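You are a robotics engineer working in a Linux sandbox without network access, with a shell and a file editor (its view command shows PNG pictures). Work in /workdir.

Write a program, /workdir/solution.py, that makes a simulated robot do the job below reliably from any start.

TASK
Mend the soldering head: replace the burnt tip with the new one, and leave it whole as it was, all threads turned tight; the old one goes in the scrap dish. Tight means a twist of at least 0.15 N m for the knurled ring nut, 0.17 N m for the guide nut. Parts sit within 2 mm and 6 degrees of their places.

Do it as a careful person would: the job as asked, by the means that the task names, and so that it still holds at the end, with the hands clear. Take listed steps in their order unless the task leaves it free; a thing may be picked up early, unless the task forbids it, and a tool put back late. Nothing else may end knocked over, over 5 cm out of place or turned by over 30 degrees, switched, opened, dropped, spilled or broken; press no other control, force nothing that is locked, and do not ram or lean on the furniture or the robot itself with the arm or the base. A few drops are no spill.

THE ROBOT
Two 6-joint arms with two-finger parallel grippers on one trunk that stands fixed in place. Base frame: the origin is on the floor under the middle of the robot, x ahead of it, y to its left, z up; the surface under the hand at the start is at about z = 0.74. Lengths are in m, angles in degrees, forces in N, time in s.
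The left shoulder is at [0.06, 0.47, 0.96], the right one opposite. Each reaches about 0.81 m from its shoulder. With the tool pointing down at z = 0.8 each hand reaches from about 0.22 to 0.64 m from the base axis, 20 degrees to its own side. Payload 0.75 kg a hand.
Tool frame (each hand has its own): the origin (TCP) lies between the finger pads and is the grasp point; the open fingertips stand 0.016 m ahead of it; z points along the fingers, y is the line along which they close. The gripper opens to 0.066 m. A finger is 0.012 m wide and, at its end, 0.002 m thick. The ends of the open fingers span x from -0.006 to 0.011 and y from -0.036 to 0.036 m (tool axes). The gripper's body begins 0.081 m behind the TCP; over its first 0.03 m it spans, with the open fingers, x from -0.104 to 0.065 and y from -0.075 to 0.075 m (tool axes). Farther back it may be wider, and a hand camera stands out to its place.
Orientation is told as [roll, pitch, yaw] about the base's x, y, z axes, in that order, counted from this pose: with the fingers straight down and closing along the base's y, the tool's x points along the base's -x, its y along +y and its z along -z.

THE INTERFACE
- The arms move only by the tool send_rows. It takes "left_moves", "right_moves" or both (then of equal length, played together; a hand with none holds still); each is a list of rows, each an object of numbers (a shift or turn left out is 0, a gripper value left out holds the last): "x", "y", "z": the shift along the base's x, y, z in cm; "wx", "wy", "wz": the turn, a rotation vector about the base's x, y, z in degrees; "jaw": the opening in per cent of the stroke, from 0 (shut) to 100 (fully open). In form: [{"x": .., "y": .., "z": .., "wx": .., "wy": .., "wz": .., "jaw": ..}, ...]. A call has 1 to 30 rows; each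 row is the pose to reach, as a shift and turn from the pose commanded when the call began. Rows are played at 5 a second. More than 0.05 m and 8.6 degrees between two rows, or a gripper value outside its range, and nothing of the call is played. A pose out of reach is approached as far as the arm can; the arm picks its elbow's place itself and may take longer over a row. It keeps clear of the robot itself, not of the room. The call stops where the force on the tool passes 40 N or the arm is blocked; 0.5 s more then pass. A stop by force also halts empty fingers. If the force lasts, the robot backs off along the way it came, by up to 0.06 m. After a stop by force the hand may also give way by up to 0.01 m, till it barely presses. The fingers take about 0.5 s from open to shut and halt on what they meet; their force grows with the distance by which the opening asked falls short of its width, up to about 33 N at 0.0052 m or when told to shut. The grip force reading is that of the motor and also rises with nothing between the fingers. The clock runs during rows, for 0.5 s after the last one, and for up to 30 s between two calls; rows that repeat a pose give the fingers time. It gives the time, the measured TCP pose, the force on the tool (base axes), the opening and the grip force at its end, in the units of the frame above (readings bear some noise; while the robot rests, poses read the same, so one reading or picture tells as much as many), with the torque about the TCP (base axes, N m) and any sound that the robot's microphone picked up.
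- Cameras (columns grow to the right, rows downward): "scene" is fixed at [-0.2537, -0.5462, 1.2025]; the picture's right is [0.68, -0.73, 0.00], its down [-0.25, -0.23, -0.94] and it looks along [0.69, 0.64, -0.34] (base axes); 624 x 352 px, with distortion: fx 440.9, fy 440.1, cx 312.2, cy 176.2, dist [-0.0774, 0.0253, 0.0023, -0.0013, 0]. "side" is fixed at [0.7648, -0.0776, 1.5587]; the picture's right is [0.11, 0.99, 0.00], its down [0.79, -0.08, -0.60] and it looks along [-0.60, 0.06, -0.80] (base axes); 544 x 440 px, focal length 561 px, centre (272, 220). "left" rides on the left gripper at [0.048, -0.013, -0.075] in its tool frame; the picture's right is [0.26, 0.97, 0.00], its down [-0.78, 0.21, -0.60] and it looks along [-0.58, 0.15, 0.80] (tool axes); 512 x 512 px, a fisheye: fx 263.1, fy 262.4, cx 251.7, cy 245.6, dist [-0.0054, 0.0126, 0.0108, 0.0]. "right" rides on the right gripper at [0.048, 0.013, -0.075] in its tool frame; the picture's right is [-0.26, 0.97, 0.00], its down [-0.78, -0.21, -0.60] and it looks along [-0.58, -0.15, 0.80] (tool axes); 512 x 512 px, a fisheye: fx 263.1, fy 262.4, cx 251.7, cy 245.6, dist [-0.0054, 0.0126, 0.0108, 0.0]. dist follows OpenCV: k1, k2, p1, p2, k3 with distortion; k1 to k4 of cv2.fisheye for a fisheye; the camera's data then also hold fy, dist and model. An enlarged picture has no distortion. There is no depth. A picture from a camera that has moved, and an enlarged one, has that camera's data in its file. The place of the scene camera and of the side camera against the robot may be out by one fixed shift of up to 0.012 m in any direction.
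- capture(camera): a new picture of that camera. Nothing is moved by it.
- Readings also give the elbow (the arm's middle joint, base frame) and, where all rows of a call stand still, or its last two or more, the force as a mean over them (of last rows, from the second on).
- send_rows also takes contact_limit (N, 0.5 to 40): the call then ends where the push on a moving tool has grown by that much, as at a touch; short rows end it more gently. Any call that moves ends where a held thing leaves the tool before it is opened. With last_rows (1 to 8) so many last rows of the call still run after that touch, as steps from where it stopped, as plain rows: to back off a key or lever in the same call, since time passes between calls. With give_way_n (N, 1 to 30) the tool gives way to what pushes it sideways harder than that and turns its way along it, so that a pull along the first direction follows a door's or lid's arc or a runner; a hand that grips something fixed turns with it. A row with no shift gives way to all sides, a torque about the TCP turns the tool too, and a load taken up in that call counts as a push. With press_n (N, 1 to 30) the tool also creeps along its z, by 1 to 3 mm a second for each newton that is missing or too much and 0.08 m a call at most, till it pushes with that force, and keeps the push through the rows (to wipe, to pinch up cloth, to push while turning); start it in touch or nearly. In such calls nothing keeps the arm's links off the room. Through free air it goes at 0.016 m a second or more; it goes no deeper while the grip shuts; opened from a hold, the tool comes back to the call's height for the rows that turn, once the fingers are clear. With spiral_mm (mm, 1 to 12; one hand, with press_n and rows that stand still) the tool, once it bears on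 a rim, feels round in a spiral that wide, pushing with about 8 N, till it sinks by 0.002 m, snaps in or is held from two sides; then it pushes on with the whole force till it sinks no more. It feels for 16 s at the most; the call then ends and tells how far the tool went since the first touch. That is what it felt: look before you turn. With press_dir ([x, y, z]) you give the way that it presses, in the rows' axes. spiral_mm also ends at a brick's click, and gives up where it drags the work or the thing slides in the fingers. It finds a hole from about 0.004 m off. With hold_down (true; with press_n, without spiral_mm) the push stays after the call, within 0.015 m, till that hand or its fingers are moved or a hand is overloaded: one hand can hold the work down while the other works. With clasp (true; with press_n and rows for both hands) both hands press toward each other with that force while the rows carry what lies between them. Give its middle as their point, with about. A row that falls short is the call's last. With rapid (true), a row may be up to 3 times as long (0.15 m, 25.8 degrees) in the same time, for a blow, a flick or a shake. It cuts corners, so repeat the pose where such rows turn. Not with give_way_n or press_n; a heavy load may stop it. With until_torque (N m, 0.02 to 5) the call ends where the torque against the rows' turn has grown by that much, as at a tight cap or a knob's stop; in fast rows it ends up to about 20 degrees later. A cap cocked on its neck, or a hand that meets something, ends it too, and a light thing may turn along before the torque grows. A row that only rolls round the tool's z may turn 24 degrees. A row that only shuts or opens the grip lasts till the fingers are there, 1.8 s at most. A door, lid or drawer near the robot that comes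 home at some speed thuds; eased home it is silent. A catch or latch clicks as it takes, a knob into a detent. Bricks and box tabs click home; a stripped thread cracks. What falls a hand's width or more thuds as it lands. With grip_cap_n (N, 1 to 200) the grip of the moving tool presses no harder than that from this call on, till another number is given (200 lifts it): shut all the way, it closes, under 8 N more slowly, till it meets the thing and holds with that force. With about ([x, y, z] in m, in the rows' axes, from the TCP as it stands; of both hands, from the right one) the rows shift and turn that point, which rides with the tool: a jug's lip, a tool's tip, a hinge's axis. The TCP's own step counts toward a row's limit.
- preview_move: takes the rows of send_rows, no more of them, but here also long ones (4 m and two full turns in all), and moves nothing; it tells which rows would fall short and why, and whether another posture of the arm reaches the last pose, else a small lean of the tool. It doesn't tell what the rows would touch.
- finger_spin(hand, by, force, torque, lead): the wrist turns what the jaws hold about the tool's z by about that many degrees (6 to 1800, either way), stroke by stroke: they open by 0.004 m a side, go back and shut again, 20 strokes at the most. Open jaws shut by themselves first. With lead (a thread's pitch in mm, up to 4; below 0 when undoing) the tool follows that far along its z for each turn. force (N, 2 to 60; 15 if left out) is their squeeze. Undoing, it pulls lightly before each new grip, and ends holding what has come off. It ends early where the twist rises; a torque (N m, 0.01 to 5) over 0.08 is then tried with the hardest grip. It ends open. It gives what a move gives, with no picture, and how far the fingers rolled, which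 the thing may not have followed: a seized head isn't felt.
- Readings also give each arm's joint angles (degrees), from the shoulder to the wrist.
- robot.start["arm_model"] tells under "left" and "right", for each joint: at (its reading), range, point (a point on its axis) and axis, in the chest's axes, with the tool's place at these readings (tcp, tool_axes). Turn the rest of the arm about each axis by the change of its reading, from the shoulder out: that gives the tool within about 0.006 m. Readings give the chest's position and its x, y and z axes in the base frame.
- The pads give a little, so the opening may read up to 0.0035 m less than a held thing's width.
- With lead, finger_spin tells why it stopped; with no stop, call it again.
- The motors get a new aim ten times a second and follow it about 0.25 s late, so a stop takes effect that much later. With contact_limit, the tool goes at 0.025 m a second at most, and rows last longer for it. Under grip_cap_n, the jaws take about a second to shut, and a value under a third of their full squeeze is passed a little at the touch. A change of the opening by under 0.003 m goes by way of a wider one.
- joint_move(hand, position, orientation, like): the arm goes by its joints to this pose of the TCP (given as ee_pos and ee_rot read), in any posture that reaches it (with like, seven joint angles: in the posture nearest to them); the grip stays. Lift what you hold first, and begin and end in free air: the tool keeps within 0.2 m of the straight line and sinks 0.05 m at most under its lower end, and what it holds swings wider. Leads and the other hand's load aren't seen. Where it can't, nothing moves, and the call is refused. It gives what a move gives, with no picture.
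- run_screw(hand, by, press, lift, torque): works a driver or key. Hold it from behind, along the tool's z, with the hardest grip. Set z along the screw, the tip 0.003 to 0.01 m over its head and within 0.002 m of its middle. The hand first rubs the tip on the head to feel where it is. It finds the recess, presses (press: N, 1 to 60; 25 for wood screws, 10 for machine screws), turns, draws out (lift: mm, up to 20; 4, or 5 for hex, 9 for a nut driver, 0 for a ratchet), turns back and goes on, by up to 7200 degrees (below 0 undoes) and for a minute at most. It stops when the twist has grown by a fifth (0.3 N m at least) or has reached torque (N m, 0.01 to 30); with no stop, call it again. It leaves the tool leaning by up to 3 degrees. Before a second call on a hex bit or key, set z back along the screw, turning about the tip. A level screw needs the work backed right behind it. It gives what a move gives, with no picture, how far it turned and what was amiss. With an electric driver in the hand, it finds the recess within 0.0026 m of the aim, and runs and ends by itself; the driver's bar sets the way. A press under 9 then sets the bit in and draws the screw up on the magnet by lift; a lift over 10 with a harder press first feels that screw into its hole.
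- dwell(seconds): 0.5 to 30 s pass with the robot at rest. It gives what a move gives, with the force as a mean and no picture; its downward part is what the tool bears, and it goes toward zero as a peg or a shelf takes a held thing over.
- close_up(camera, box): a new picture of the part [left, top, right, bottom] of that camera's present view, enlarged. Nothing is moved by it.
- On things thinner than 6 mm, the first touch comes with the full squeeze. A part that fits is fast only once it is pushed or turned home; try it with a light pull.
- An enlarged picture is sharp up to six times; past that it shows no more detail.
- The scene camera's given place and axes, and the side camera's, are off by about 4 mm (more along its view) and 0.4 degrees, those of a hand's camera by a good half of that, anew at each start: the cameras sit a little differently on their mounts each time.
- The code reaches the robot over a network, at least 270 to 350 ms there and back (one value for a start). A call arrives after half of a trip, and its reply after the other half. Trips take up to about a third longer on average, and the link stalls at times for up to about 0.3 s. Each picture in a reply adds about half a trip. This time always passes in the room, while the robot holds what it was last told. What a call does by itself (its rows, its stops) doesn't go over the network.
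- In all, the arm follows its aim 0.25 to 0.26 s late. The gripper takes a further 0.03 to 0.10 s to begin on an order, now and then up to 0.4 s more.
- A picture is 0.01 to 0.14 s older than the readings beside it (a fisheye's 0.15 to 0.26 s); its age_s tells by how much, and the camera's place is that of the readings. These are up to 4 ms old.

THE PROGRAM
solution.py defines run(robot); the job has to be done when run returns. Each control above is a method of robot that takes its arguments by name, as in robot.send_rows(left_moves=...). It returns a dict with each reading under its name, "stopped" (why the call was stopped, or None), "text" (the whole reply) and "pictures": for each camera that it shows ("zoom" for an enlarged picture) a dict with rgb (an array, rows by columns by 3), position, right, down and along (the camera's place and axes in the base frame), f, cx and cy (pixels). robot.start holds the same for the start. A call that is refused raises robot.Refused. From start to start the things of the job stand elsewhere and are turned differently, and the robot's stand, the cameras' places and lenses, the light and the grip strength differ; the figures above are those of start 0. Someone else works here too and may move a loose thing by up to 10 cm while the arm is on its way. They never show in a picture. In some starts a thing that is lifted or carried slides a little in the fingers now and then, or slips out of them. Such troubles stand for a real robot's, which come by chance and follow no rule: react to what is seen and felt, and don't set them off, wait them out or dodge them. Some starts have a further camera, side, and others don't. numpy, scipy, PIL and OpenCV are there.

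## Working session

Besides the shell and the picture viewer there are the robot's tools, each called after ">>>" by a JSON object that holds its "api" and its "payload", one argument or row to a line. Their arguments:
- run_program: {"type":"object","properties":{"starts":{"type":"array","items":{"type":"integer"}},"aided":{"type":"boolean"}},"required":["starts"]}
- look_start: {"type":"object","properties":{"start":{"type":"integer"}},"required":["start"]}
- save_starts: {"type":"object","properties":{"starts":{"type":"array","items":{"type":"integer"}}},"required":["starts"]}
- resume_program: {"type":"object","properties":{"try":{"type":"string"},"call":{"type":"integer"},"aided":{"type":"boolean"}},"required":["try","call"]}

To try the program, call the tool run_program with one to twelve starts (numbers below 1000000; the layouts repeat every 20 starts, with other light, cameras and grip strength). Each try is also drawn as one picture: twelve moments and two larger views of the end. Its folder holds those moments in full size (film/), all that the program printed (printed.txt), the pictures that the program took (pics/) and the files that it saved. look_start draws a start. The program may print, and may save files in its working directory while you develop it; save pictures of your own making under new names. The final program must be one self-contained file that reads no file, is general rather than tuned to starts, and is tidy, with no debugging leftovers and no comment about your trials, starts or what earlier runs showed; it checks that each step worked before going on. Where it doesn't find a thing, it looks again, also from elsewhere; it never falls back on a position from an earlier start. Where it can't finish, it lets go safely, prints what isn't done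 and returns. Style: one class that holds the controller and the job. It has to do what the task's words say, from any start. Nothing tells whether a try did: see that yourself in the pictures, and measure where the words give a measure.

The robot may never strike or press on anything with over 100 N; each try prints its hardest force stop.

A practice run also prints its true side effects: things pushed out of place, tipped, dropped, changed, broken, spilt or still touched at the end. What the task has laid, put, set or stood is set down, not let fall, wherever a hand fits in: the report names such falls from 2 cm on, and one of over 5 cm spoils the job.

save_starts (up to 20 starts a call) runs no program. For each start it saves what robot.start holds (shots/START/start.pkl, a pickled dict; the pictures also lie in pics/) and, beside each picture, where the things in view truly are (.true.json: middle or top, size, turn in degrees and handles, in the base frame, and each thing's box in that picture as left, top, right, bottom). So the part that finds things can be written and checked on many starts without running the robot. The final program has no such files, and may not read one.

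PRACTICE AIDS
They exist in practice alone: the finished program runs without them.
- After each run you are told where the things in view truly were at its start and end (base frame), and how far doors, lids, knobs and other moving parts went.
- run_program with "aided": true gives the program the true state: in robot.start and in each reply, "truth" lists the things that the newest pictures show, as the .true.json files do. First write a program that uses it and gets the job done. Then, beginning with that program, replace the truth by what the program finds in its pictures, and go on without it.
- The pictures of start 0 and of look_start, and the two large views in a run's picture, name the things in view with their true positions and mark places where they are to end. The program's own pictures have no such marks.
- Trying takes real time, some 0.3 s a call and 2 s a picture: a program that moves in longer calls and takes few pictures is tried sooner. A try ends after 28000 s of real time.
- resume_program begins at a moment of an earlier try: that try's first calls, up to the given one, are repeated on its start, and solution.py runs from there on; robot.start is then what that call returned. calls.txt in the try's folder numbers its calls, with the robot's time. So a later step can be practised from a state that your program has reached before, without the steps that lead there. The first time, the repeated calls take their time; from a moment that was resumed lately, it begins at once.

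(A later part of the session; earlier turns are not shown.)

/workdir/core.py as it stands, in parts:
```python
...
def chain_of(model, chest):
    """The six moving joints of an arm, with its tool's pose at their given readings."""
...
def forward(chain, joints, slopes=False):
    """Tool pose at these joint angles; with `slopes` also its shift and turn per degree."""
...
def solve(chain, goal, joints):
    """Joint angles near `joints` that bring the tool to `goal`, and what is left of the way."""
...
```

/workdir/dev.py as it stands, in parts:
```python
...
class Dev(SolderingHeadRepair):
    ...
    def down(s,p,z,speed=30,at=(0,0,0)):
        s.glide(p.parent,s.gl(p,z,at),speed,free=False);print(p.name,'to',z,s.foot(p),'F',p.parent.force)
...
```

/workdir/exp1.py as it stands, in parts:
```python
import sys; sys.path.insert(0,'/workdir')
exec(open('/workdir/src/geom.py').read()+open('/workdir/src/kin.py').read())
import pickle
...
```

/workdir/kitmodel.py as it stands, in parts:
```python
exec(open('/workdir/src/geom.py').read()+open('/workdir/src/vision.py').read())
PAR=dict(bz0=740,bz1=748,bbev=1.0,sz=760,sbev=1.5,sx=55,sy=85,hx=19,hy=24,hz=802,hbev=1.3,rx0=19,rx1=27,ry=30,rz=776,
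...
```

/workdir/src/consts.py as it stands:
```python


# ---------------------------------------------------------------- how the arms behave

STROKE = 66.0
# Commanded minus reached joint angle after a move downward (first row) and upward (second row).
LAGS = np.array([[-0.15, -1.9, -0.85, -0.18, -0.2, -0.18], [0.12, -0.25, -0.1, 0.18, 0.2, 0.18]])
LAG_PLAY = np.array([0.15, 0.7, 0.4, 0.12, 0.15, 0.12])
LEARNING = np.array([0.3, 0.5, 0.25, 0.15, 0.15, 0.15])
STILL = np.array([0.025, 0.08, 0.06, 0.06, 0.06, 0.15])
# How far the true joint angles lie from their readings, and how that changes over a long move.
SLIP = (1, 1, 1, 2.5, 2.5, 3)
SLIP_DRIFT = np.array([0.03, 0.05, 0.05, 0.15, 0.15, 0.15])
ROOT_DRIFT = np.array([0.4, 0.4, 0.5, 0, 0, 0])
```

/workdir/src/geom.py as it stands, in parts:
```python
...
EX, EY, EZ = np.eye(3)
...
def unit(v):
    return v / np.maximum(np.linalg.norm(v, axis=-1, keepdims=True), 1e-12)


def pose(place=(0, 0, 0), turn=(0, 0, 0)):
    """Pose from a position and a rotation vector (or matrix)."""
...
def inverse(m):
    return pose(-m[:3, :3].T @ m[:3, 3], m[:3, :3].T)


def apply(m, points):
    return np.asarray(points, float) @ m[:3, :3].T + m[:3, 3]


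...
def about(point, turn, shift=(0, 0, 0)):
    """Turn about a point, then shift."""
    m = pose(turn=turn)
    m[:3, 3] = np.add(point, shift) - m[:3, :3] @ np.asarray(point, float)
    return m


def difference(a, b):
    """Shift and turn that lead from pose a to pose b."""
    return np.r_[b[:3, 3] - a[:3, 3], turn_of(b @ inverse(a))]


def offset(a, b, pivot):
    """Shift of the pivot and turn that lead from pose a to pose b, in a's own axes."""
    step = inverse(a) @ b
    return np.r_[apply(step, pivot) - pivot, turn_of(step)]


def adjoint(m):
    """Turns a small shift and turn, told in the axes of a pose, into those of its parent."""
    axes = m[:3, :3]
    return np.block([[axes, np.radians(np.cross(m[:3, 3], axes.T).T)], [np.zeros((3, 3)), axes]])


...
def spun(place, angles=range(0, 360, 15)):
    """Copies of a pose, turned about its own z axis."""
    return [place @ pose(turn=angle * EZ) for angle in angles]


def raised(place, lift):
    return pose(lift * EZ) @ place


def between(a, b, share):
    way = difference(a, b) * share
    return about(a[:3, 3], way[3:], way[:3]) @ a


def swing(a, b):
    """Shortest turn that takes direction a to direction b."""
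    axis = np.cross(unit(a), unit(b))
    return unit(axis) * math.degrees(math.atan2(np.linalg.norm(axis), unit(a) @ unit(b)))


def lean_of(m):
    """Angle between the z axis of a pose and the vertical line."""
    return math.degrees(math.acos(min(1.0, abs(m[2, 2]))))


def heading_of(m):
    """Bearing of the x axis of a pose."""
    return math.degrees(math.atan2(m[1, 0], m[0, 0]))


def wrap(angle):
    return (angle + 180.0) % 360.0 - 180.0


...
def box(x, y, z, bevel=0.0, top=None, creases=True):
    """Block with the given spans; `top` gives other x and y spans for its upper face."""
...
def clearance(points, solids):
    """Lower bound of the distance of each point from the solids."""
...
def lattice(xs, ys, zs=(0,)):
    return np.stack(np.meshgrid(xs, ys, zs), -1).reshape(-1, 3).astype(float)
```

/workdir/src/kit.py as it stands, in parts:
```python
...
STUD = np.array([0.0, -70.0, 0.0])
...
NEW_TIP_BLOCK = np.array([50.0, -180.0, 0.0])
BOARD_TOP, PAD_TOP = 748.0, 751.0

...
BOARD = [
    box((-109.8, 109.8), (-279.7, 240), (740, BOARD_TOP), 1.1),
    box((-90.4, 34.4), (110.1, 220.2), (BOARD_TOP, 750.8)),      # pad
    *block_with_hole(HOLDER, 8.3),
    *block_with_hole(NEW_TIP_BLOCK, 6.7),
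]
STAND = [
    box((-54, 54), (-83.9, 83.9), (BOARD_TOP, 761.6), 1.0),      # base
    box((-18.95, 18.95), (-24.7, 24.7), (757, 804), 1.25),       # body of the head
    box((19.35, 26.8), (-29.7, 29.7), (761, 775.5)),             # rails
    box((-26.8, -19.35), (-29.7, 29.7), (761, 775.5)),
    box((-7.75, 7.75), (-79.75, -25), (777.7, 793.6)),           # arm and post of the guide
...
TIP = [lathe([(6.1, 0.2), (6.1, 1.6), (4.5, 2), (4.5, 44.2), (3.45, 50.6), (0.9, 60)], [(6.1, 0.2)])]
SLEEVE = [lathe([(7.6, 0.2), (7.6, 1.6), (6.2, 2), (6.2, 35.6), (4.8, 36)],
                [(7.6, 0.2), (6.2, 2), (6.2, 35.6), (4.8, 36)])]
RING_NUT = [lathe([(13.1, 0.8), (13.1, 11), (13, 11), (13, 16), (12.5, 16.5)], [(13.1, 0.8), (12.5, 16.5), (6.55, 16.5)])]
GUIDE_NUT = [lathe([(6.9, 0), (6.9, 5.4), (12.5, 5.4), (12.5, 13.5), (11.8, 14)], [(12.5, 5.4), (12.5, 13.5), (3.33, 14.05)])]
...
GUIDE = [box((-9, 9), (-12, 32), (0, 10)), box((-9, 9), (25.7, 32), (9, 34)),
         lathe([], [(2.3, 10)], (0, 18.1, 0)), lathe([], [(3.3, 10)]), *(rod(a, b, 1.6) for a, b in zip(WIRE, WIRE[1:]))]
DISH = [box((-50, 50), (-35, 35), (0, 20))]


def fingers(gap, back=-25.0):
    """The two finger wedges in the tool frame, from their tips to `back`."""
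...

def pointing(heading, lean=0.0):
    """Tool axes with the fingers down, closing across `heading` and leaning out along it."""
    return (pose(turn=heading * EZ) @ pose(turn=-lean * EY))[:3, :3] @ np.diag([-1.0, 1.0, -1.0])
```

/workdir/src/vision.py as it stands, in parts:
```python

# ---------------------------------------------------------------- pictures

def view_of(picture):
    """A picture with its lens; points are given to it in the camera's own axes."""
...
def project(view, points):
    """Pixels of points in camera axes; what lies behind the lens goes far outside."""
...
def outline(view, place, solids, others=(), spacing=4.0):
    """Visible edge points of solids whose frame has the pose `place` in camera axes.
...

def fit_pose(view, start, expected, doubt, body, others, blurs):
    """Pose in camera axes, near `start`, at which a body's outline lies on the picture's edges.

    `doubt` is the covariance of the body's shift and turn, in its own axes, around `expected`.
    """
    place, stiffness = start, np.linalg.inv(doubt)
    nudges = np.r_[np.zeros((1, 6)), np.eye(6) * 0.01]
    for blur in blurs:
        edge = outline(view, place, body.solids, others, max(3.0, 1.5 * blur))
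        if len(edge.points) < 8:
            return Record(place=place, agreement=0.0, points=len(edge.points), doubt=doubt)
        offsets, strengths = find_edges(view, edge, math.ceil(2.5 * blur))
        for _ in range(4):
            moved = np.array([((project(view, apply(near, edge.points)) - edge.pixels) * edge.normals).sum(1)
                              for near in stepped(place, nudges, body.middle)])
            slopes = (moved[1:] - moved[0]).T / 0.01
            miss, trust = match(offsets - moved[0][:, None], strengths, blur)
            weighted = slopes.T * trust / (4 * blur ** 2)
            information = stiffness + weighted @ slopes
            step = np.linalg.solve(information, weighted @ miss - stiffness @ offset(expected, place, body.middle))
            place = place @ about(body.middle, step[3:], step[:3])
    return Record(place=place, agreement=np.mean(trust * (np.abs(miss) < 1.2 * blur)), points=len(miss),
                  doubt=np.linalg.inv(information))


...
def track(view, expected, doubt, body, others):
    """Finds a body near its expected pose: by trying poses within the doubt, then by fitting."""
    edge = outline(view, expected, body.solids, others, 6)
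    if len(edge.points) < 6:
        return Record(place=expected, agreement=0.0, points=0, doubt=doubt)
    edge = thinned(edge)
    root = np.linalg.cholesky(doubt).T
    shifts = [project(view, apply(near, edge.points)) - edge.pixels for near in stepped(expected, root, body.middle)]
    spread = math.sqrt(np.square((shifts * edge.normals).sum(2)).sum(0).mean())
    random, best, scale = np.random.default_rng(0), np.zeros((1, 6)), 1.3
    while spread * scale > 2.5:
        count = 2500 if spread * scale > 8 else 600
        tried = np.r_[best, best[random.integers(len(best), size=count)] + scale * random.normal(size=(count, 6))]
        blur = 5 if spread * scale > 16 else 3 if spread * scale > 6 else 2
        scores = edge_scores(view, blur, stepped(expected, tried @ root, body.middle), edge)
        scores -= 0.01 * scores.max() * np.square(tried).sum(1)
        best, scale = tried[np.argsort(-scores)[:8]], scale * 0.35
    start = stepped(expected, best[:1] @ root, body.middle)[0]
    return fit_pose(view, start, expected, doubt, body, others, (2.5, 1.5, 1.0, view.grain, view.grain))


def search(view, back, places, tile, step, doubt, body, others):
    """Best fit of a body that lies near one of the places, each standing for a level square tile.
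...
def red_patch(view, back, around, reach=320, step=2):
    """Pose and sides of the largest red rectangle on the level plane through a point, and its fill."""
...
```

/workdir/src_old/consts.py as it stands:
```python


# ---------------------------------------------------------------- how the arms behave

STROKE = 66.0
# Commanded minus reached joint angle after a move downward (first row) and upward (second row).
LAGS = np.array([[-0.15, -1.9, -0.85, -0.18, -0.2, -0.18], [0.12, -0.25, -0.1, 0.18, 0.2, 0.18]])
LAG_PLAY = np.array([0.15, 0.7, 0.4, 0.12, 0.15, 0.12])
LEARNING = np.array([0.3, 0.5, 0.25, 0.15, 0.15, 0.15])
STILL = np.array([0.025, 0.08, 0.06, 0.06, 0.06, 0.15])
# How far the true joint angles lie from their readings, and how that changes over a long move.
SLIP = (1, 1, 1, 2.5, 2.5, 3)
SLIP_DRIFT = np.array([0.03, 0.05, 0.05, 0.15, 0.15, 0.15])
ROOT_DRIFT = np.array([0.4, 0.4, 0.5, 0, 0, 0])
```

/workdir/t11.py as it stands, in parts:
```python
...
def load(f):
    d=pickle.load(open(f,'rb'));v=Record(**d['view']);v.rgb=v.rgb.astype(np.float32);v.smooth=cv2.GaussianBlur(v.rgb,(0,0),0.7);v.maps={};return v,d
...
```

```bash
cd /workdir; python - <<'EOF'
k=open('src/kit.py').read()
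k=k.replace('''DISH = [box((-50, 50), (-35, 35), (0, 20))]
''','''DISH = [box((-47, 47), (-32, 32), (0, 4), creases=False),
        *(box((-48, 48), (y - 2, y + 2), (0, 20), 1.0) for y in (-33, 33)),
        *(box((x - 2, x + 2), (-33, 33), (0, 20), 1.0) for x in (-48, 48))]
# The table, and the space behind the board in which the leaflet stands.
SURROUNDINGS = [box((-900, 900), (-900, 900), (600, TABLE_TOP)),
                box((125, 500), (-400, 400), (TABLE_TOP, 1005), top=((284, 500), (-400, 400)))]
# Points on the gripper's body, its camera and the wrist, in the tool frame.
GRIPPER_BODY = np.r_[lattice(np.linspace(-104, 65, 12), np.linspace(-75, 75, 11), (-81, -111)),
                     lattice((35, 62), (-25, 0, 25), (-70,)), lattice((-50, 50), (-50, 50), (-160, -230))]
WRIST = np.array([0.0, 0.0, -200.0])
''')
k=k.replace("BOARD_TOP, PAD_TOP = 748.0, 751.0","TABLE_TOP, BOARD_TOP, PAD_TOP = 740.0, 748.0, 751.0\nOVERHEAD = 925.0    # what moves above this height passes over the whole kit")
k=k.replace("(740, BOARD_TOP), 1.1","(TABLE_TOP, BOARD_TOP), 1.1")
k=k.replace('''def pointing(''','''def finger_points(gap):
    edges = np.concatenate([finger.edges for finger in fingers(gap, -80)])
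    return np.linspace(edges[:, 0], edges[:, 1], 13).reshape(-1, 3)


def pointing(''')
open('src/kit.py','w').write(k)

c=open('src/consts.py').read()
c=c.replace("STROKE = 66.0\n","STROKE = 66.0\nLONGEST_REACH = 594.0    # from the shoulder to the wrist\nPARKED = np.array([10.0, 0, 90, 0, 90, 10])\nROLL = np.eye(6)[5]\n")
c+='''# Twist readings (N m) that tell of a nut that meets its seat, and of one that is well past tight.
SNUG, TIGHT = 0.1, 0.3
'''
open('src/consts.py','w').write(c)
EOF
cat > src/ctrl.py <<'EOF'


# ---------------------------------------------------------------- the controller and the job

class Trouble(Exception):
    """A step that could not be done."""


class SolderingHeadRepair:
    """Keeps a tree of frames (arms, cameras, things) whose places a Kalman filter takes from pictures."""

    def __init__(self, robot):
        self.robot = robot
        self.frames, self.doubt = [], np.zeros((0, 0))
        self.arms = [self.new_arm(name) for name in ("left", "right")]
        self.board = self.new_frame("board", None, np.eye(4), np.zeros(6), BOARD, (0, 0, 750), large=True)
        self.stand = self.new_frame("stand", self.board, np.eye(4), (1, 1, 0, 0, 0, 1), STAND, (0, -10, 790), True)
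        self.dish = self.new_frame("scrap dish", self.board, np.eye(4), np.zeros(6), DISH, 10 * EZ)

        self.guide_nut = self.new_part("guide nut", GUIDE_NUT, STUD + 858 * EZ, height=14, width=23.2, opening=32,
                                       hold=(0, 0, 13), ledges=(6,), thread=6.0, pitch=1.0, stroke=70,
                                       stances=(-90, 90), shelf=(-60, 145))
        self.guide = self.new_part("wire guide", GUIDE, STUD + 848 * EZ, height=34, width=17.3, opening=32,
                                   hold=(0, 19, 12), ledges=(22, 8), headings=(-90, 90), shelf=(0, 150))
        self.ring_nut = self.new_part("ring nut", RING_NUT, 825 * EZ, height=16, width=23.8, opening=34,
                                      hold=(0, 0, 10.5), ledges=(62.5, 29.5), thread=4.5, pitch=0.75, stroke=180,
                                      stances=range(-180, 180, 30), shelf=(-58, 194))
        self.sleeve = self.new_part("sleeve", SLEEVE, 834 * EZ, height=36, width=11.2, opening=26,
                                    hold=(0, 0, 31), ledges=(67, 52), shelf=(-58, 194))
        self.old_tip, self.new_tip = (
            self.new_part(name, TIP, 832 * EZ, height=60, width=7.5, opening=24, hold=(0, 0, 36), ledges=(25.4,))
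            for name in ("burnt tip", "new tip"))
        self.assume(self.new_tip, self.board, pose(NEW_TIP_BLOCK + BOARD_TOP * EZ), (0.6, 0.6, 0.1, 0.5, 0.5, 0))
        self.parts = [self.guide_nut, self.guide, self.ring_nut, self.sleeve, self.old_tip, self.new_tip]
        self.sense(robot.start)

    # ------------------------------------------------------------ frames and their doubt

    def new_frame(self, name, parent, place, spread, solids=(), middle=(0, 0, 0), large=False):
        frame = Record(name=name, parent=parent, place=place, solids=solids, middle=np.array(middle, float),
                       large=large, chain=None, slot=slice(len(self.doubt), len(self.doubt) + 6))
        self.doubt = block_diag(self.doubt, np.diag(np.square(spread, dtype=float)))
        self.frames.append(frame)
        return frame

    def new_arm(self, name):
        start = self.robot.start
        chain = chain_of(start["arm_model"][name], np.array(start["chest position"]) * 1000)
        root = self.new_frame(f"{name} shoulder", None, np.eye(4), (3, 3, 3, 0, 0, 0))
        arm = self.new_frame(name, root, None, SLIP, middle=(3, 0, 0))
        mount = inverse(chain.tool) @ view_of(start["pictures"][name]).told
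        camera = self.new_frame(f"{name} camera", arm, mount, (2, 2, 2, 0.2, 0.2, 0.2))
        vars(arm).update(chain=chain, camera=camera, told_mount=mount, slip=np.zeros(6), seen_at=chain.at,
                         aim=chain.at, aim_known=False, lags=LAGS.copy(), load=None, parked=False,
                         undoing=-np.sign(chain.axes[5] @ chain.tool[:3, 2]) * ROLL)
        return arm

    def new_part(self, name, solids, home, height, headings=None, thread=0.0, **traits):
        """A part of the head.

        hold: the point that goes between the pads; width, opening: finger gaps on it and round it;
        ledges: heights over its seat at which it may catch going on; shelf: where it waits on the pad;
        headings: the only ones at which a part that is not round can be held;
        thread, pitch: of a nut; stroke, stances: the free turn of the hand, and headings of its middle.
        """
        part = self.new_frame(name, self.stand, pose(home), (0.2, 0.2, 0.1, 0, 0, 0), solids, height / 2 * EZ)
        vars(part).update(traits, home=pose(home), height=height, headings=headings, thread=thread)
        return part

    def where(self, frame):
        """Believed pose of a frame in the base frame; an arm's frame is that of its tool."""
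        own = forward(frame.chain, frame.joints + frame.slip) if frame.chain else frame.place
        return own if frame.parent is None else self.where(frame.parent) @ own

    def slopes(self, frame):
        """How a frame shifts and turns (base axes) with each value that the filter estimates."""
        if frame is None:
            return np.zeros((6, len(self.doubt)))
        slopes = self.slopes(frame.parent)
        if frame.chain:
            tool, own = forward(frame.chain, frame.joints + frame.slip, True)
            slopes[:, frame.slot] = adjoint(pose(tool[:3, 3])) @ own
        else:
            slopes[:, frame.slot] = adjoint(self.where(frame) @ pose(frame.middle))
        return slopes

    def slopes_between(self, frame, other):
        """The same against another frame, in the first one's axes and about its middle."""
        return adjoint(inverse(self.where(frame) @ pose(frame.middle))) @ (self.slopes(frame) - self.slopes(other))

    def revise(self, change):
        for frame in self.frames:
            step = change[frame.slot]
            if frame.chain:
                frame.slip = frame.slip + step
            else:
                frame.place = frame.place @ about(frame.middle, step[3:], step[:3])

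    def loosen(self, frame, spread, axes=None):
        """Admits that a frame may have moved by that much, in its own axes or in those of a base pose."""
        into = np.eye(6) if axes is None else adjoint(inverse(self.where(frame) @ pose(frame.middle)) @ axes)
        self.doubt[frame.slot, frame.slot] += into @ np.diag(np.square(spread)) @ into.T

    def assume(self, frame, parent, place, spread):
        """Puts a frame at a known place of another one, forgetting what was believed of it."""
        frame.parent, frame.place = parent, place
        self.doubt[frame.slot], self.doubt[:, frame.slot] = 0, 0
        self.loosen(frame, spread)

    def attach(self, frame, parent):
        """Lets a frame, where it is, ride on another one."""
        change = np.eye(len(self.doubt))
        change[frame.slot] = self.slopes_between(frame, parent)
        self.doubt = change @ self.doubt @ change.T
        frame.parent, frame.place = parent, inverse(self.where(parent)) @ self.where(frame)

    def spin(self, part, place):
        """Redraws the frame of a round part, turned about its axis so that it has this base pose."""
        turn = inverse(self.where(part)) @ place
        change = np.eye(len(self.doubt))
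        change[part.slot, part.slot] = adjoint(inverse(turn))
        self.doubt = change @ self.doubt @ change.T
        part.place = part.place @ turn

    # ------------------------------------------------------------ readings and moves

    def sense(self, reply):
        for arm in self.arms:
            read = lambda key: np.array(reply[f"{arm.name}_{key}"], float)
            axes = Rotation.from_euler("xyz", read("ee_rot"), degrees=True).as_matrix() @ pointing(0)
            arm.joints = solve(arm.chain, pose(read("ee_pos") * 1000, axes), read("joint angles")[arm.chain.moving])[0]
            arm.gap, arm.force, arm.torque = read("finger_gap") * 1000, read("contact_force"), read("wrist_torque")
            arm.solids = fingers(arm.gap)
        return reply

    def hand(self, arm, joints):
        """True pose of the tool at these joint readings."""
        return arm.parent.place @ forward(arm.chain, joints + arm.slip)

    def joints_for(self, arm, goal, near=None):
        """Joint readings at which the tool truly is at `goal`, else None; without `near`, wrist unflipped."""
        start = PARKED if near is None else near + arm.slip
        joints, miss = solve(arm.chain, inverse(arm.parent.place) @ goal, start)
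        joints = joints - arm.slip
        low, high = arm.chain.range.T + [[2], [-2]]
        if near is None:
            joints[5], low[3:], high[3:] = wrap(joints[5]), (-80, 12, -165), (80, 120, 165)
        return joints if miss < 0.05 and ((low < joints) & (joints < high)).all() else None

    def swing_to(self, arm, joints):
        """Free-air move by the joints; it also makes the commanded pose known."""
        goal = forward(arm.chain, joints)
        angles = Rotation.from_matrix(goal[:3, :3] @ pointing(0)).as_euler("xyz", degrees=True)
        like = np.zeros(7)
        like[arm.chain.moving] = joints
        self.sense(self.robot.joint_move(hand=arm.name, position=(goal[:3, 3] / 1000).tolist(),
                                         orientation=angles.tolist(), like=like.tolist()))
        arm.aim, arm.aim_known = joints.copy(), True

    def regain_aim(self, arm):
        if not arm.aim_known:
            self.swing_to(arm, arm.joints + arm.lags.mean(0))

    def send(self, arm, aims, gaps=None, **options):
        """Plays commanded joint angles, and finger gaps, as rows; returns why they stopped early."""
        steps, last = [], arm.aim
        for aim, gap in zip(aims, gaps or [None] * len(aims)):
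            way = difference(forward(arm.chain, last), forward(arm.chain, aim))
            most = 8.3 if np.any(aim[:5] != last[:5]) else 23.5
            count = math.ceil(max(np.linalg.norm(way[:3]) / 45, np.linalg.norm(way[3:]) / most, 1))
            steps += [(part_way, gap) for part_way in np.linspace(last, aim, count + 1)[1:]]
            last = aim
        for first in range(0, len(steps), 30):
            origin, rows = forward(arm.chain, arm.aim), []
            for aim, gap in steps[first:first + 30]:
                way = difference(origin, forward(arm.chain, aim)) * [0.1, 0.1, 0.1, 1, 1, 1]
                rows.append(dict(zip(("x", "y", "z", "wx", "wy", "wz"), way.tolist())))
                if gap is not None:
                    rows[-1]["jaw"] = 100 * gap / STROKE
            stop = self.sense(self.robot.send_rows(**{f"{arm.name}_moves": rows}, **options))["stopped"]
            arm.aim = aim
            if stop or "press_n" in options:
                arm.aim, arm.aim_known = arm.joints + np.clip(0, *arm.lags), False
            if arm.load and arm.gap < arm.load.width - 4:
                self.lose(arm)
            if stop:
                return stop
        return None

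    def follow(self, arm, path, gap=None, free=True):
        """Leads the joints along a path, taking up each one's friction lag where it sets off."""
        at, lag, aims = arm.joints, arm.aim - arm.joints, []
        way = np.zeros(6, int)
        for joints in path:
            way = np.where(np.abs(joints - at) > STILL, np.sign(joints - at), way).astype(int)
            at = np.where(np.abs(joints - at) > STILL, joints, at)
            aims.append((at, way))
        sets_off = np.array([next((way[k] for _, way in aims if way[k]), 0) for k in range(6)])
        lag_for = lambda way: np.where(way == 0, lag, np.where(way > 0, arm.lags[1], arm.lags[0]))
        aims = [arm.joints + lag_for(sets_off)] + [at + lag_for(np.where(way, way, sets_off)) for at, way in aims]
        before, farthest = arm.joints, aims[-1]
        aims += [farthest, at + arm.lags.mean(0)]
        stop = self.send(arm, aims, [gap] * len(aims))
        if stop:
            raise Trouble(f"the {arm.name} arm was {stop}")
        for k in np.flatnonzero(np.abs(at - before) > 2 * STILL) if free and arm.aim_known else ():
            side = int(way[k] > 0)
            learnt = arm.lags[side, k] + LEARNING[k] * (farthest[k] - arm.joints[k] - arm.lags[side, k])
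            arm.lags[side, k] = np.clip(learnt, LAGS[side, k] - LAG_PLAY[k], LAGS[side, k] + LAG_PLAY[k])

    def glide(self, arm, goal, speed=100.0, gap=None, free=True):
        """Moves the tool on a straight line, setting off and ending softly."""
        start = self.where(arm)
        way = difference(start, goal)
        path = [arm.joints]
        for share in eased(max(7 * np.linalg.norm(way[:3]) / speed, np.linalg.norm(way[3:]) / 5)):
            path.append(self.joints_for(arm, between(start, goal, share), path[-1]))
            if path[-1] is None:
                raise Trouble(f"the {arm.name} hand cannot reach {np.round(goal[:3, 3])}")
        self.follow(arm, path[1:], gap, free)

    def sweep(self, arm, postures, gap=None):
        """Moves through free air from one set of joint angles to the next."""
        path = [arm.joints]
        for joints in postures:
            if joints is None:
                raise Trouble(f"the {arm.name} arm has no posture for its way")
            start = path[-1]
            way = difference(self.hand(arm, start), self.hand(arm, joints))
            count = max(np.linalg.norm(way[:3]) / 27, np.linalg.norm(way[3:]) / 5, np.abs(joints - start).max() / 7)
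            path += [start + share * (joints - start) for share in eased(count)]
        self.follow(arm, path[1:], gap)

    def miss(self, arm, goal, point):
        """Shift that `point` of the tool still has to make, and the turn, to be at `goal`."""
        now = self.where(arm)
        return np.r_[apply(goal, point) - apply(now, point), difference(now, goal)[3:]]

    def nudge(self, arm, goal, point):
        """Brings a point of the tool over its goal with the wrist alone, whose steps are finest."""
        miss = self.miss(arm, goal, point)
        slopes = np.array([self.miss(arm, self.hand(arm, arm.joints + step), point) for step in np.eye(6)[3:]]).T
        weights = np.array([1, 1, 0.05, 0.3, 0.3, 0.3])
        step = np.linalg.lstsq(slopes * weights[:, None], miss * weights, rcond=None)[0]
        step = np.r_[0, 0, 0, step * (np.abs(step) > STILL[3:] / 2)]
        lag = np.where(step > 0, arm.lags[1], arm.lags[0])
        self.send(arm, [np.where(step != 0, arm.joints + step + lag, arm.aim)])

    def settle(self, arm, goal, across, point=(0, 0, 10), height=1.6):
        """Corrects till a point of the tool is that near its goal, asking less with each try."""
        for patience in np.linspace(1, 1.6, 12):
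            miss = self.miss(arm, goal, point) / patience
            if np.linalg.norm(miss[:2]) > max(2.2, across) or abs(miss[2]) > height or np.linalg.norm(miss[3:]) > 1:
                self.glide(arm, goal, 30)
            elif np.linalg.norm(miss[:2]) > across:
                self.nudge(arm, goal, point)
            else:
                return

    def set_gap(self, arm, gap):
        self.send(arm, [arm.aim] * 2, [gap] * 2)

    # ------------------------------------------------------------ seeing

    def picture(self, arm):
        return self.noted(arm, self.robot.capture(camera=arm.name)["pictures"][arm.name])

    def enlarged(self, whole, point, size):
        """Close-up of `size` mm around a point, from the camera that took the whole picture."""
        spot = apply(inverse(self.where(whole.arm.camera)), point)
        half = np.clip(whole.focal[0] * math.atan2(size / 2, np.linalg.norm(spot)), 43, 130)
        u, v = np.clip(project(whole, spot), half, whole.size - half)
        window = [int(u - half), int(v - half), int(u + half), int(v + half)]
        return self.noted(whole.arm, self.robot.close_up(camera=whole.arm.name, box=window)["pictures"]["zoom"])

    def noted(self, arm, picture):
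        """View of a hand camera; the farther the arm has moved, the less its calibration is trusted."""
        view = view_of(picture)
        view.arm = arm
        arm.joints = solve(arm.chain, view.told @ inverse(arm.told_mount), arm.joints)[0]
        moved = 0.03 + min(np.linalg.norm((arm.joints - arm.seen_at) * [1, 1, 1, 0.5, 0.5, 0.2]) / 30, 1.0)
        arm.seen_at = arm.joints
        self.loosen(arm, SLIP_DRIFT * math.sqrt(moved))
        self.loosen(arm.parent, ROOT_DRIFT * math.sqrt(moved))
        return view

    def in_the_way(self, view, body):
        """Poses in camera axes and solids of all that may hide a body."""
        back = inverse(self.where(view.arm.camera))
        things = [(thing, thing.solids) for thing in (self.board, self.stand, self.dish, *self.parts)]
        things += [(arm, fingers(arm.gap, -70)) for arm in self.arms]
        return [(back @ self.where(thing), solids) for thing, solids in things if thing is not body]

    def observe(self, view, body, near=None, least=0.45):
        """Fits a body's outline to a view and, if it agrees, revises all frames by it.

        `near` is its pose in camera axes, where a search has told that already.
        """
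        camera = view.arm.camera
        expect = lambda: inverse(self.where(camera)) @ self.where(body)
        slopes = self.slopes_between(body, camera)
        sight = apply(inverse(expect()), np.zeros(3)) - body.middle
        depth, turn = (0.001, 0.04) if body.large else (0.005, 0.3)
        floor = block_diag(0.06 ** 2 * np.eye(3) + np.outer(sight, sight) * depth ** 2, np.eye(3) * turn ** 2)
        doubt = slopes @ self.doubt @ slopes.T + floor
        others = self.in_the_way(view, body)
        if near is None:
            fit = track(view, expect(), doubt, body, others)
        else:
            fit = fit_pose(view, near, expect(), doubt, body, others)
        miss = offset(expect(), fit.place, body.middle)
        fit.surprise = math.sqrt(miss @ np.linalg.solve(doubt, miss))
        view.fit = fit
        if fit.agreement < least or fit.points < 25 or fit.surprise > 7:
            return False
        gain = self.doubt @ slopes.T @ np.linalg.inv(doubt)
        self.revise(gain @ miss)
        left = offset(expect(), fit.place, body.middle) - (miss - slopes @ gain @ miss)
        self.revise(gain @ left)
        self.doubt = self.doubt - gain @ (doubt - fit.doubt) @ gain.T
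        return True

    def look(self, arm):
        """Takes a picture, and from it the hand's place against the board and the stand."""
        view = self.picture(arm)
        for widening in (1, 3):
            if any([self.observe(view, body) for body in (self.stand, self.board)]):
                return view
            self.loosen(arm, widening * 5 * SLIP_DRIFT)
            self.loosen(self.stand, widening * np.array([2, 2, 0, 0, 0, 1.5]))
        raise Trouble(f"the {arm.name} camera does not see the kit")

    def inspect(self, whole, part):
        """Takes a part's place from a close-up; tells whether it was seen."""
        middle = apply(self.where(part), part.middle)
        return self.observe(self.enlarged(whole, middle, 90 if part.headings else max(50, 1.6 * part.height)), part)
EOF
python - <<'EOF'
v=open('/workdir/src/vision.py').read()
v=v.replace("def fit_pose(view, start, expected, doubt, body, others, blurs):","def fit_pose(view, start, expected, doubt, body, others):")
v=v.replace("    for blur in blurs:\n","    for blur in (2.5, 1.5, 1.0, view.grain, view.grain):\n")
v=v.replace("    return fit_pose(view, start, expected, doubt, body, others, (2.5, 1.5, 1.0, view.grain, view.grain))","    return fit_pose(view, start, expected, doubt, body, others)")
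open('/workdir/src/vision.py','w').write(v)
g=open('/workdir/src/geom.py').read()
g=g.replace('''def swing(a, b):''','''def eased(count):
    """Shares of a way, in about that many steps, that set off and end softly."""
    count = max(math.ceil(count), 1)
    return 0.5 - 0.5 * np.cos(np.pi * np.arange(1, count + 1) / count)


def swing(a, b):''')
open('/workdir/src/geom.py','w').write(g)
EOF
cat > src/job.py <<'EOF'

    # ------------------------------------------------------------ finding things

    def find_kit(self, view, first):
        """Searches the table in front of the robot for the board with the stand on it."""
        back = inverse(self.where(view.arm.camera))
        kit = Record(solids=BOARD + STAND, middle=self.board.middle)
        places = [pose(at, heading * EZ) for at in lattice((300, 400, 500), range(-100, 301, 100))
                  for heading in range(-8, 9, 4)]
        fit = search(view, back, places, 100, 6, np.diag(np.square([6.0, 6, 6, 3, 3, 2])), kit,
                     [(back @ self.where(view.arm), fingers(view.arm.gap, -70))])
        if fit is None or fit.agreement < 0.48 or fit.points < 300:
            return False
        if first:
            found = inverse(back) @ fit.place
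            level = pose(apply(found, kit.middle) * [1, 1, 0], heading_of(found) * EZ)
            self.assume(self.board, None, level, (30, 30, 2, 0, 0, 6))
        return self.observe(view, self.stand, fit.place) and self.observe(view, self.board)

    def find_dish(self, view):
        """Finds the dish by its colour, then by its outline."""
        board = self.where(self.board)
        patch = red_patch(view, inverse(self.where(view.arm.camera)) @ board, np.array([0, -150, BOARD_TOP + 14]))
        if patch is None or not (88 < patch.sides[0] < 125 and 62 < patch.sides[1] < 95):
            return False
        self.assume(self.dish, self.board, raised(patch.place, -14), (5, 5, 3, 3, 3, 4))
        self.observe(view, self.dish)
        return True

    def look_around(self, arms, found):
        """Shows `found` the views from several places over the table till it is content."""
        for x, y in ((380, -60), (330, -220), (380, 160), (300, 20), (430, -200)):
            for arm in arms:
                goal = self.leant(arm, pose((x, y, 1010), pointing(0)))
                if lean_of(goal) < 30:
                    self.travel(arm, goal)
                    if found(self.picture(arm)):
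                        return True
                    break
        return False

    def survey(self):
        """Calibrates the hand cameras by the fingers, and finds the kit and the dish."""
        views, kit_known = [], False
        for arm in self.arms:
            view = self.noted(arm, self.robot.start["pictures"][arm.name])
            self.observe(self.enlarged(view, apply(self.where(arm), (5, 0, 5)), 98), arm)
            if self.find_kit(view, not kit_known):
                views, kit_known = [view] + views, True
        if not kit_known and not self.look_around(self.arms, lambda view: self.find_kit(view, True)):
            raise Trouble("the soldering head was not found")
        if not any(self.find_dish(view) for view in views) and not self.look_around(self.arms[::-1], self.find_dish):
            raise Trouble("the scrap dish was not found")

    # ------------------------------------------------------------ choosing arms and grips

    def wrist_from_shoulder(self, arm, goal):
        return apply(goal, WRIST) - apply(arm.parent.place, arm.chain.points[1])

    def leant(self, arm, goal):
        """The tool pose, leaning outward as far as the arm needs to reach it."""
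        for _ in range(60):
            reach = self.wrist_from_shoulder(arm, goal)
            if np.linalg.norm(reach) < LONGEST_REACH:
                break
            goal = about(apply(goal, 8 * EZ), unit(np.cross(goal[:3, 2], reach))) @ goal
        return goal

    def strain(self, arm, goal, lift=0.0):
        """How awkward a tool pose is for an arm; infinite if it, or a lift from it, is out of reach."""
        reach = self.wrist_from_shoulder(arm, goal)
        stretch = max(np.linalg.norm(reach), np.linalg.norm(reach + lift * EZ))
        roll = wrap(heading_of(goal) + 180 - math.degrees(math.atan2(reach[1], reach[0])))
        if stretch > LONGEST_REACH:
            return math.inf
        return (roll / 120) ** 2 + lean_of(goal) / 6 + max(stretch - 540, 0) / 100

    def workable(self, arm, goal, part):
        """Whether the arm has a posture, and the open hand room, for handling a part at this tool pose."""
        things = [(self.where(thing), thing.solids) for thing in (self.board, self.stand, self.dish, *self.parts)
                  if part not in (thing, thing.parent)] + [(self.where(self.board), SURROUNDINGS)]
        for points, margin in ((finger_points(part.opening), 3), (GRIPPER_BODY, 12)):
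            for place, solids in things:
                if clearance(apply(inverse(place) @ goal, points), solids).min() < margin:
                    return False
        return self.joints_for(arm, goal) is not None

    def easiest(self, arm, part, grip, places, lift):
        """The place of a part, among several, at which an arm with this grip is least strained."""
        for strain, index in sorted((self.strain(arm, place @ grip, lift), k) for k, place in enumerate(places)):
            if strain < math.inf and self.workable(arm, places[index] @ grip, part):
                return places[index]
        return None

    def grip_on(self, part, heading, lean=0.0):
        """Tool pose in a part's frame; a nut is held on the axis of the wrist's roll."""
        return pose(part.hold, pointing(heading, lean)) @ pose((0 if part.thread else -3, 0, -8))

    def plan_carry(self, part, site):
        """Arm and grip with which a part can be both taken and put at a site."""
        starts = [self.where(part)] if part.headings else spun(self.where(part))
        spots = [self.where(site.frame) @ place for place in site.places]
        lifts = self.lift_to_free(part), site.entry + 8
        choices = []
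        for arm in self.arms:
            for heading in part.headings or (0,):
                for lean in (0, 3, 6, 10, 15, 20, 25, 30, 35, -3, -6, -15, -25, -35):
                    grip = self.grip_on(part, heading, lean)
                    strain = sum(min(self.strain(arm, place @ grip, lift) for place in places)
                                 for places, lift in zip((starts, spots), lifts))
                    choices.append((strain, arm, grip))
        for strain, arm, grip in sorted(choices, key=lambda choice: choice[0]):
            start = self.easiest(arm, part, grip, starts, lifts[0]) if strain < math.inf else None
            if start is not None and self.easiest(arm, part, grip, spots, lifts[1]) is not None:
                self.spin(part, start)
                return arm, grip
        raise Trouble(f"no arm can carry the {part.name}")

    def plan_turning(self, nut, way):
        """Arm, and its tool pose in the stand's frame, from which a nut's strokes begin (way 1 undoes)."""
        stand, choices = self.where(self.stand), []
        for arm in self.arms:
            for stance in nut.stances:
                goal = self.leant(arm, stand @ nut.home @ self.grip_on(nut, stance))
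                choices.append((self.strain(arm, goal), arm, goal))
        for _, arm, goal in sorted(choices, key=lambda choice: choice[0]):
            joints = self.joints_for(arm, goal)
            if joints is not None and abs(joints[5]) + nut.stroke / 2 < 168 and lean_of(goal) < 10:
                return arm, inverse(stand) @ goal @ pose(turn=way * nut.stroke / 2 * EZ)
        raise Trouble(f"no arm can turn the {nut.name}")

    def lift_to_free(self, part):
        return 8 + (part.ledges[0] if part.parent is self.stand else 14)

    # ------------------------------------------------------------ getting there

    def overhead(self, arm, goal):
        """Tool pose over `goal` at which the hand and its load pass over the kit."""
        points = np.r_[finger_points(arm.gap), GRIPPER_BODY]
        if arm.load:
            points = np.r_[points, apply(arm.load.place, lattice((-12, 12), (-12, 12), (-9, arm.load.height)))]
        return self.leant(arm, raised(goal, max(OVERHEAD - apply(goal, points)[:, 2].min(), 0)))

    def rising(self, arm):
        """Posture, if one is needed, that lifts the hand over the kit."""
        above = self.overhead(arm, self.where(arm))
        return [self.joints_for(arm, above, arm.joints)] if above[2, 3] > self.where(arm)[2, 3] + 3 else []

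    def park(self, arm):
        if not arm.parked:
            if self.rising(arm):
                self.sweep(arm, self.rising(arm))
            self.swing_to(arm, PARKED)
            arm.parked = True

    def travel(self, arm, goal, gap=None):
        """Takes the hand, above everything, to the place over `goal`; the other arm makes way."""
        for other in self.arms:
            if other is not arm:
                self.park(other)
        arm.parked = False
        self.regain_aim(arm)
        self.sweep(arm, self.rising(arm) + [self.joints_for(arm, self.overhead(arm, goal))], gap)

    def descend(self, arm, goal):
        self.sweep(arm, [self.joints_for(arm, self.leant(arm, goal), arm.joints)])

    def reach_round(self, arm, part, goal):
        """Brings the open fingers round a part; `goal()` tells the tool pose as it is known by now."""
        hover = part.height - part.hold[2] + 17 if part.headings is None else 17
        self.travel(arm, goal(), part.opening)
        self.look(arm)
        self.descend(arm, raised(goal(), hover))
        if not self.inspect(self.look(arm), part) and part.parent is not self.stand:
            raise Trouble(f"the {part.name} is not where it was")
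        self.settle(arm, self.leant(arm, raised(goal(), hover - 4)), 1.2, height=4)
        self.glide(arm, goal(), 40)
        self.settle(arm, goal(), 0.6)

    # ------------------------------------------------------------ carrying

    def lose(self, arm):
        part, arm.load = arm.load, None
        self.attach(part, self.board)
        raise Trouble(f"the {part.name} left the fingers")

    def take(self, arm, part, grip):
        """Grips a part and draws it off its seat."""
        self.reach_round(arm, part, lambda: self.where(part) @ grip)
        self.set_gap(arm, 0)
        if abs(arm.gap - part.width) > 2:
            self.set_gap(arm, part.opening)
            raise Trouble(f"the fingers did not close on the {part.name}")
        lift, seat = self.lift_to_free(part), part.parent
        self.attach(part, arm)
        self.loosen(part, (0.4, 0.4, 0.4, 1, 1.5, 1), self.where(arm) @ pose(8 * EZ))
        arm.load, start = part, self.where(arm)
        if part is self.sleeve:
            self.assume(self.ring_nut, part, pose(-9 * EZ), (0.2, 0.2, 0.2, 1.5, 1.5, 0))
        self.glide(arm, raised(start, 12), 30, free=False)
        if self.where(arm)[2, 3] < start[2, 3] + 6:
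            self.glide(arm, start, 30, free=False)
            self.let_go(arm, seat)
            raise Trouble(f"the {part.name} is stuck")
        self.glide(arm, raised(start, lift), 60, free=False)

    def let_go(self, arm, support):
        part, arm.load = arm.load, None
        self.attach(part, support)
        self.set_gap(arm, part.opening)

    def line_up(self, arm, goal, across):
        """Holds the load at `goal()`, by pictures of both the load and the kit."""
        part = arm.load
        for _ in range(3):
            self.loosen(part, (0.3, 0.05, 1.0, 0.2, 1.5, 0.2), self.where(arm) @ pose(8 * EZ))
            whole = self.look(arm)
            if not self.inspect(whole, part):
                self.loosen(part, (3, 0.3, 5, 1, 8, 1), self.where(arm) @ pose(8 * EZ))
                self.inspect(whole, part)
            far = self.miss(arm, goal(), part.place[:3, 3])
            self.settle(arm, goal(), across, part.place[:3, 3])
            if np.linalg.norm(far[:2]) < 5 and np.linalg.norm(far[3:]) < 3:
                return

    def slide_on(self, arm, goal, site):
        """Lowers the load past its ledges, feeling round where it catches; tells whether it got down."""
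        foot = arm.load.place[:3, 3]
        height = lambda: -self.miss(arm, goal(0), foot)[2]
        for ledge in site.ledges:
            if height() > ledge - 2.5:
                self.glide(arm, goal(max(ledge - 7, -1.5)), 25, free=False)
            if height() > ledge - 2.5:
                self.send(arm, [arm.aim] * 3, press_n=4, spiral_mm=3, press_dir=[0, 0, -1])
                self.loosen(self.stand, (0.5, 0.5, 0, 0, 0, 0.3))
            if height() > ledge - 2.5:
                return False
        for depth in (1.5, 2.5):
            if height() > 0.8:
                self.glide(arm, goal(-depth), 35, free=False)
        return height() < 2.5

    def put(self, arm, site):
        """Sets the load down at a site, and checks that it is there."""
        part = arm.load
        spots = [self.where(site.frame) @ place for place in site.places]
        spot = self.easiest(arm, part, inverse(part.place), spots, site.entry + 4)
        if spot is None:
            raise Trouble(f"the {part.name} cannot be put down as it is held")
        spot = inverse(self.where(site.frame)) @ spot
        goal = lambda lift: raised(self.where(site.frame) @ spot, lift) @ inverse(part.place)
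        self.travel(arm, goal(site.entry + 10))
        view = self.look(arm)
        if site.frame is self.dish and not self.observe(view, self.dish):
            raise Trouble("the dish is not where it was")
        self.descend(arm, goal(site.entry + 10))
        self.line_up(arm, lambda: goal(site.entry + 4), site.across)
        if not self.slide_on(arm, goal, site):
            self.glide(arm, goal(site.entry + 8), 40, free=False)
            raise Trouble(f"the {part.name} does not go on")
        self.let_go(arm, site.frame)
        self.glide(arm, self.leant(arm, raised(self.where(arm), 35)), 60, free=False)
        return spot

    def carry(self, part, site):
        holder = [arm for arm in self.arms if arm.load is part]
        if not holder:
            arm, grip = self.plan_carry(part, site)
            self.take(arm, part, grip)
        return part.parent, self.put(part.parent, site)

    def shelve(self, part):
        """Stands a part on the pad; the ring nut comes along on the sleeve's collar."""
        place = pose((*part.shelf, PAD_TOP))
        site = Record(frame=self.board, places=[place] if part.headings else spun(place), ledges=(), across=2.0,
                      entry=9 if part is self.sleeve else 0)
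        arm, spot = self.carry(part, site)
        self.assume(part, self.board, pose(part.place[:3, 3] * [1, 1, 0] + PAD_TOP * EZ, heading_of(part.place) * EZ),
                    (1.5, 1.5, 0.3, 0.5, 0.5, 1.5 if part.headings else 0))
        if part is self.sleeve:
            self.assume(self.ring_nut, part, np.eye(4), (0.3, 0.3, 0.2, 0.5, 0.5, 0))
        whole = self.look(arm)
        if not all(self.inspect(whole, each) for each in self.parts if part in (each, each.parent)):
            raise Trouble(f"the {part.name} does not stand on the pad")

    def fit(self, part):
        """Puts a part on the head; a nut is left at the start of its thread."""
        place = raised(part.home, part.thread)
        site = Record(frame=self.stand, places=[place] if part.headings else spun(place), ledges=part.ledges,
                      across=1.0 if part is self.sleeve else 0.45, entry=part.ledges[0])
        arm, spot = self.carry(part, site)
        self.assume(part, self.stand, spot, (0.3, 0.3, 2.0, 0.7, 0.7, 0.5 if part.headings else 0))
        if part is self.sleeve:
            self.assume(self.ring_nut, self.stand, raised(self.ring_nut.home, self.ring_nut.thread), (0.2, 0.2, 1, 0, 0, 0))
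        self.loosen(self.stand, (0.5, 0.5, 0, 0, 0, 0.3))
        if not self.inspect(self.look(arm), part) or abs(part.place[2, 3] - spot[2, 3]) > 2.5:
            raise Trouble(f"the {part.name} does not sit on the head")
        self.assume(part, self.stand, spot, (0.2, 0.2, 0.3, 0.3, 0.3, 0))

    def scrap(self, part):
        """Lays a tip in the dish, leaning far over with its foot on the floor."""
        tilt = pose(turn=60 * EY)
        places = [pose((0, 0, 9.3), (turn + end) * EZ) @ lean @ pose() for turn in (0,) for end in (0,) for lean in ()]
        for turn in (-40, -20, 0, 20, 40, 140, 160, 180, 200, 220):
            for side in (1, -1):
                places.append(pose(turn=turn * EZ) @ pose((-26 * side, 0, 9.3), 60 * side * EY))
        site = Record(frame=self.dish, places=places, ledges=(), across=3.0, entry=14)
        arm, spot = self.carry(part, site)
        self.look(arm)

    # ------------------------------------------------------------ threads

    def risen(self, nut):
        """Height of a nut over its seat."""
        return nut.place[2, 3] - nut.home[2, 3]

    def spin_nut(self, arm, nut, way, strokes):
        """Strokes that each grip, roll, let go and roll back; the nut is expected to follow its thread."""
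        start, end = arm.aim, arm.aim + way * nut.stroke * arm.undoing
        together = 30 // (4 + 2 * math.ceil(nut.stroke / 23.5))
        for done in range(0, strokes, together):
            count = min(together, strokes - done)
            stop = self.send(arm, [start, end, end, end, start, start] * count, ([0] * 3 + [nut.opening] * 3) * count)
            if stop:
                raise Trouble(f"turning the {nut.name} was {stop}")

    def follow_nut(self, arm, nut, stance, turn):
        """After a turn (degrees, undoing): sees how high the nut is, and centres the hand on it again."""
        height = np.clip(self.risen(nut) + turn / 360 * nut.pitch, 0, nut.thread)
        nut.place = raised(nut.place, height - self.risen(nut))
        self.loosen(nut, (0.05, 0.05, 0.1 + abs(turn) / 720, 0, 0, 0))
        self.loosen(self.stand, (1, 1, 0, 0, 0, 0.7))
        self.inspect(self.look(arm), nut)
        self.settle(arm, self.where(self.stand) @ stance, 0.7, height=1.8)

    def unscrew(self, nut):
        """Turns a nut till it rests loose on the start of its thread."""
        arm, stance = self.plan_turning(nut, 1)
        self.reach_round(arm, nut, lambda: self.where(self.stand) @ stance)
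        start = arm.aim
        self.send(arm, [start + angle * arm.undoing for angle in (0, 2, 6, 12, 20, 30, 40, 40, 40, 0, 0)],
                  [0] * 8 + [nut.opening] * 3)
        turned, strokes = 40, math.ceil(400 / nut.stroke)
        needed = 360 * (nut.thread - self.risen(nut)) / nut.pitch + 150
        while turned < needed or self.risen(nut) < nut.thread - 1:
            if turned > needed + 1800:
                raise Trouble(f"the {nut.name} does not come off")
            count = min(strokes, math.ceil((needed - turned) / nut.stroke)) if turned < needed else strokes
            self.spin_nut(arm, nut, 1, count)
            self.follow_nut(arm, nut, stance, count * nut.stroke)
            turned += count * nut.stroke
        self.assume(nut, self.stand, raised(nut.home, nut.thread), (0.2, 0.2, 0.3, 0, 0, 0))

    def twist(self, arm):
        """Torque that resists tightening."""
        return -arm.torque @ self.where(arm)[:3, 2]

    def feel_stroke(self, arm, nut):
        """One tightening stroke that stops at a rise of the twist; tells whether there was one."""
        start = arm.aim
        self.set_gap(arm, 0)
        angles = np.linspace(0, nut.stroke, nut.stroke // 12 + 1)[1:]
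        stop = self.send(arm, [start - angle * arm.undoing for angle in angles], until_torque=SNUG)
        felt, back = stop is not None or self.twist(arm) > SNUG + 0.04, arm.aim + (start - arm.aim) * ROLL
        self.send(arm, [arm.aim, back, back], [nut.opening] * 3)
        self.regain_aim(arm)
        return felt

    def draw_tight(self, arm, nut):
        """Small steps till the twist stays at TIGHT; tells whether it got there."""
        start, twists = arm.aim, [0.0]
        self.set_gap(arm, 0)
        tight = False
        while not tight and len(twists) < 16:
            self.send(arm, [arm.aim - 4 * arm.undoing] * 2)
            twists.append(self.twist(arm))
            tight = min(twists[-2:]) > TIGHT - 0.02 and sum(twists[-2:]) > 2 * TIGHT
        self.send(arm, [arm.aim, start, start], [nut.opening] * 3)
        return tight

    def screw_tight(self, nut):
        """Runs a nut down its thread and draws it tight."""
        arm, stance = self.plan_turning(nut, -1)
        self.reach_round(arm, nut, lambda: self.where(self.stand) @ stance)
        free_run = 360 * (min(self.risen(nut), nut.thread) / nut.pitch - 0.8)
        turned, strokes = 0, math.ceil(400 / nut.stroke)
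        while turned < 4300:
            count = min(strokes, int((free_run - turned) / nut.stroke))
            felt = False
            if turned and count > 0:
                self.spin_nut(arm, nut, -1, count)
            else:
                count = 0
                while not felt and count < (strokes if turned else 1):
                    felt, count = self.feel_stroke(arm, nut), count + 1
            turned += count * nut.stroke
            if turned > nut.stroke or felt:
                self.follow_nut(arm, nut, stance, -count * nut.stroke)
            if felt and self.risen(nut) < 1.5 and self.draw_tight(arm, nut):
                self.assume(nut, self.stand, nut.home, (0.2, 0.2, 0.1, 0, 0, 0))
                self.loosen(self.stand, (1, 1, 0, 0, 0, 1))
                return
        raise Trouble(f"the {nut.name} does not get tight")

    # ------------------------------------------------------------ the job

    def steps(self):
        return [
            ("find the kit", self.survey),
            ("unscrew the guide nut", lambda: self.unscrew(self.guide_nut)),
            ("take off the guide nut", lambda: self.shelve(self.guide_nut)),
            ("take off the wire guide", lambda: self.shelve(self.guide)),
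            ("unscrew the ring nut", lambda: self.unscrew(self.ring_nut)),
            ("take off the sleeve and the ring nut", lambda: self.shelve(self.sleeve)),
            ("scrap the burnt tip", lambda: self.scrap(self.old_tip)),
            ("fit the new tip", lambda: self.fit(self.new_tip)),
            ("fit the sleeve and the ring nut", lambda: self.fit(self.sleeve)),
            ("tighten the ring nut", lambda: self.screw_tight(self.ring_nut)),
            ("fit the wire guide", lambda: self.fit(self.guide)),
            ("fit the guide nut", lambda: self.fit(self.guide_nut)),
            ("tighten the guide nut", lambda: self.screw_tight(self.guide_nut)),
        ]

    def attempt(self, name, step):
        for _ in range(3):
            try:
                step()
                return True
            except (Trouble, self.robot.Refused) as trouble:
                print(f"{name}: {trouble}")
        return False

    def run(self, first=0):
        steps = self.steps()
        for index, (name, step) in list(enumerate(steps))[first:]:
            if not self.attempt(name, step):
                print("Not done: " + "; ".join(name for name, _ in steps[index:]))
                return
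        for arm in self.arms:
            self.park(arm)
        print("The head is whole again with its new tip.")
EOF
cat > src/main.py <<'EOF'


def run(robot):
    SolderingHeadRepair(robot).run()
EOF
```

```text
(no output)
```

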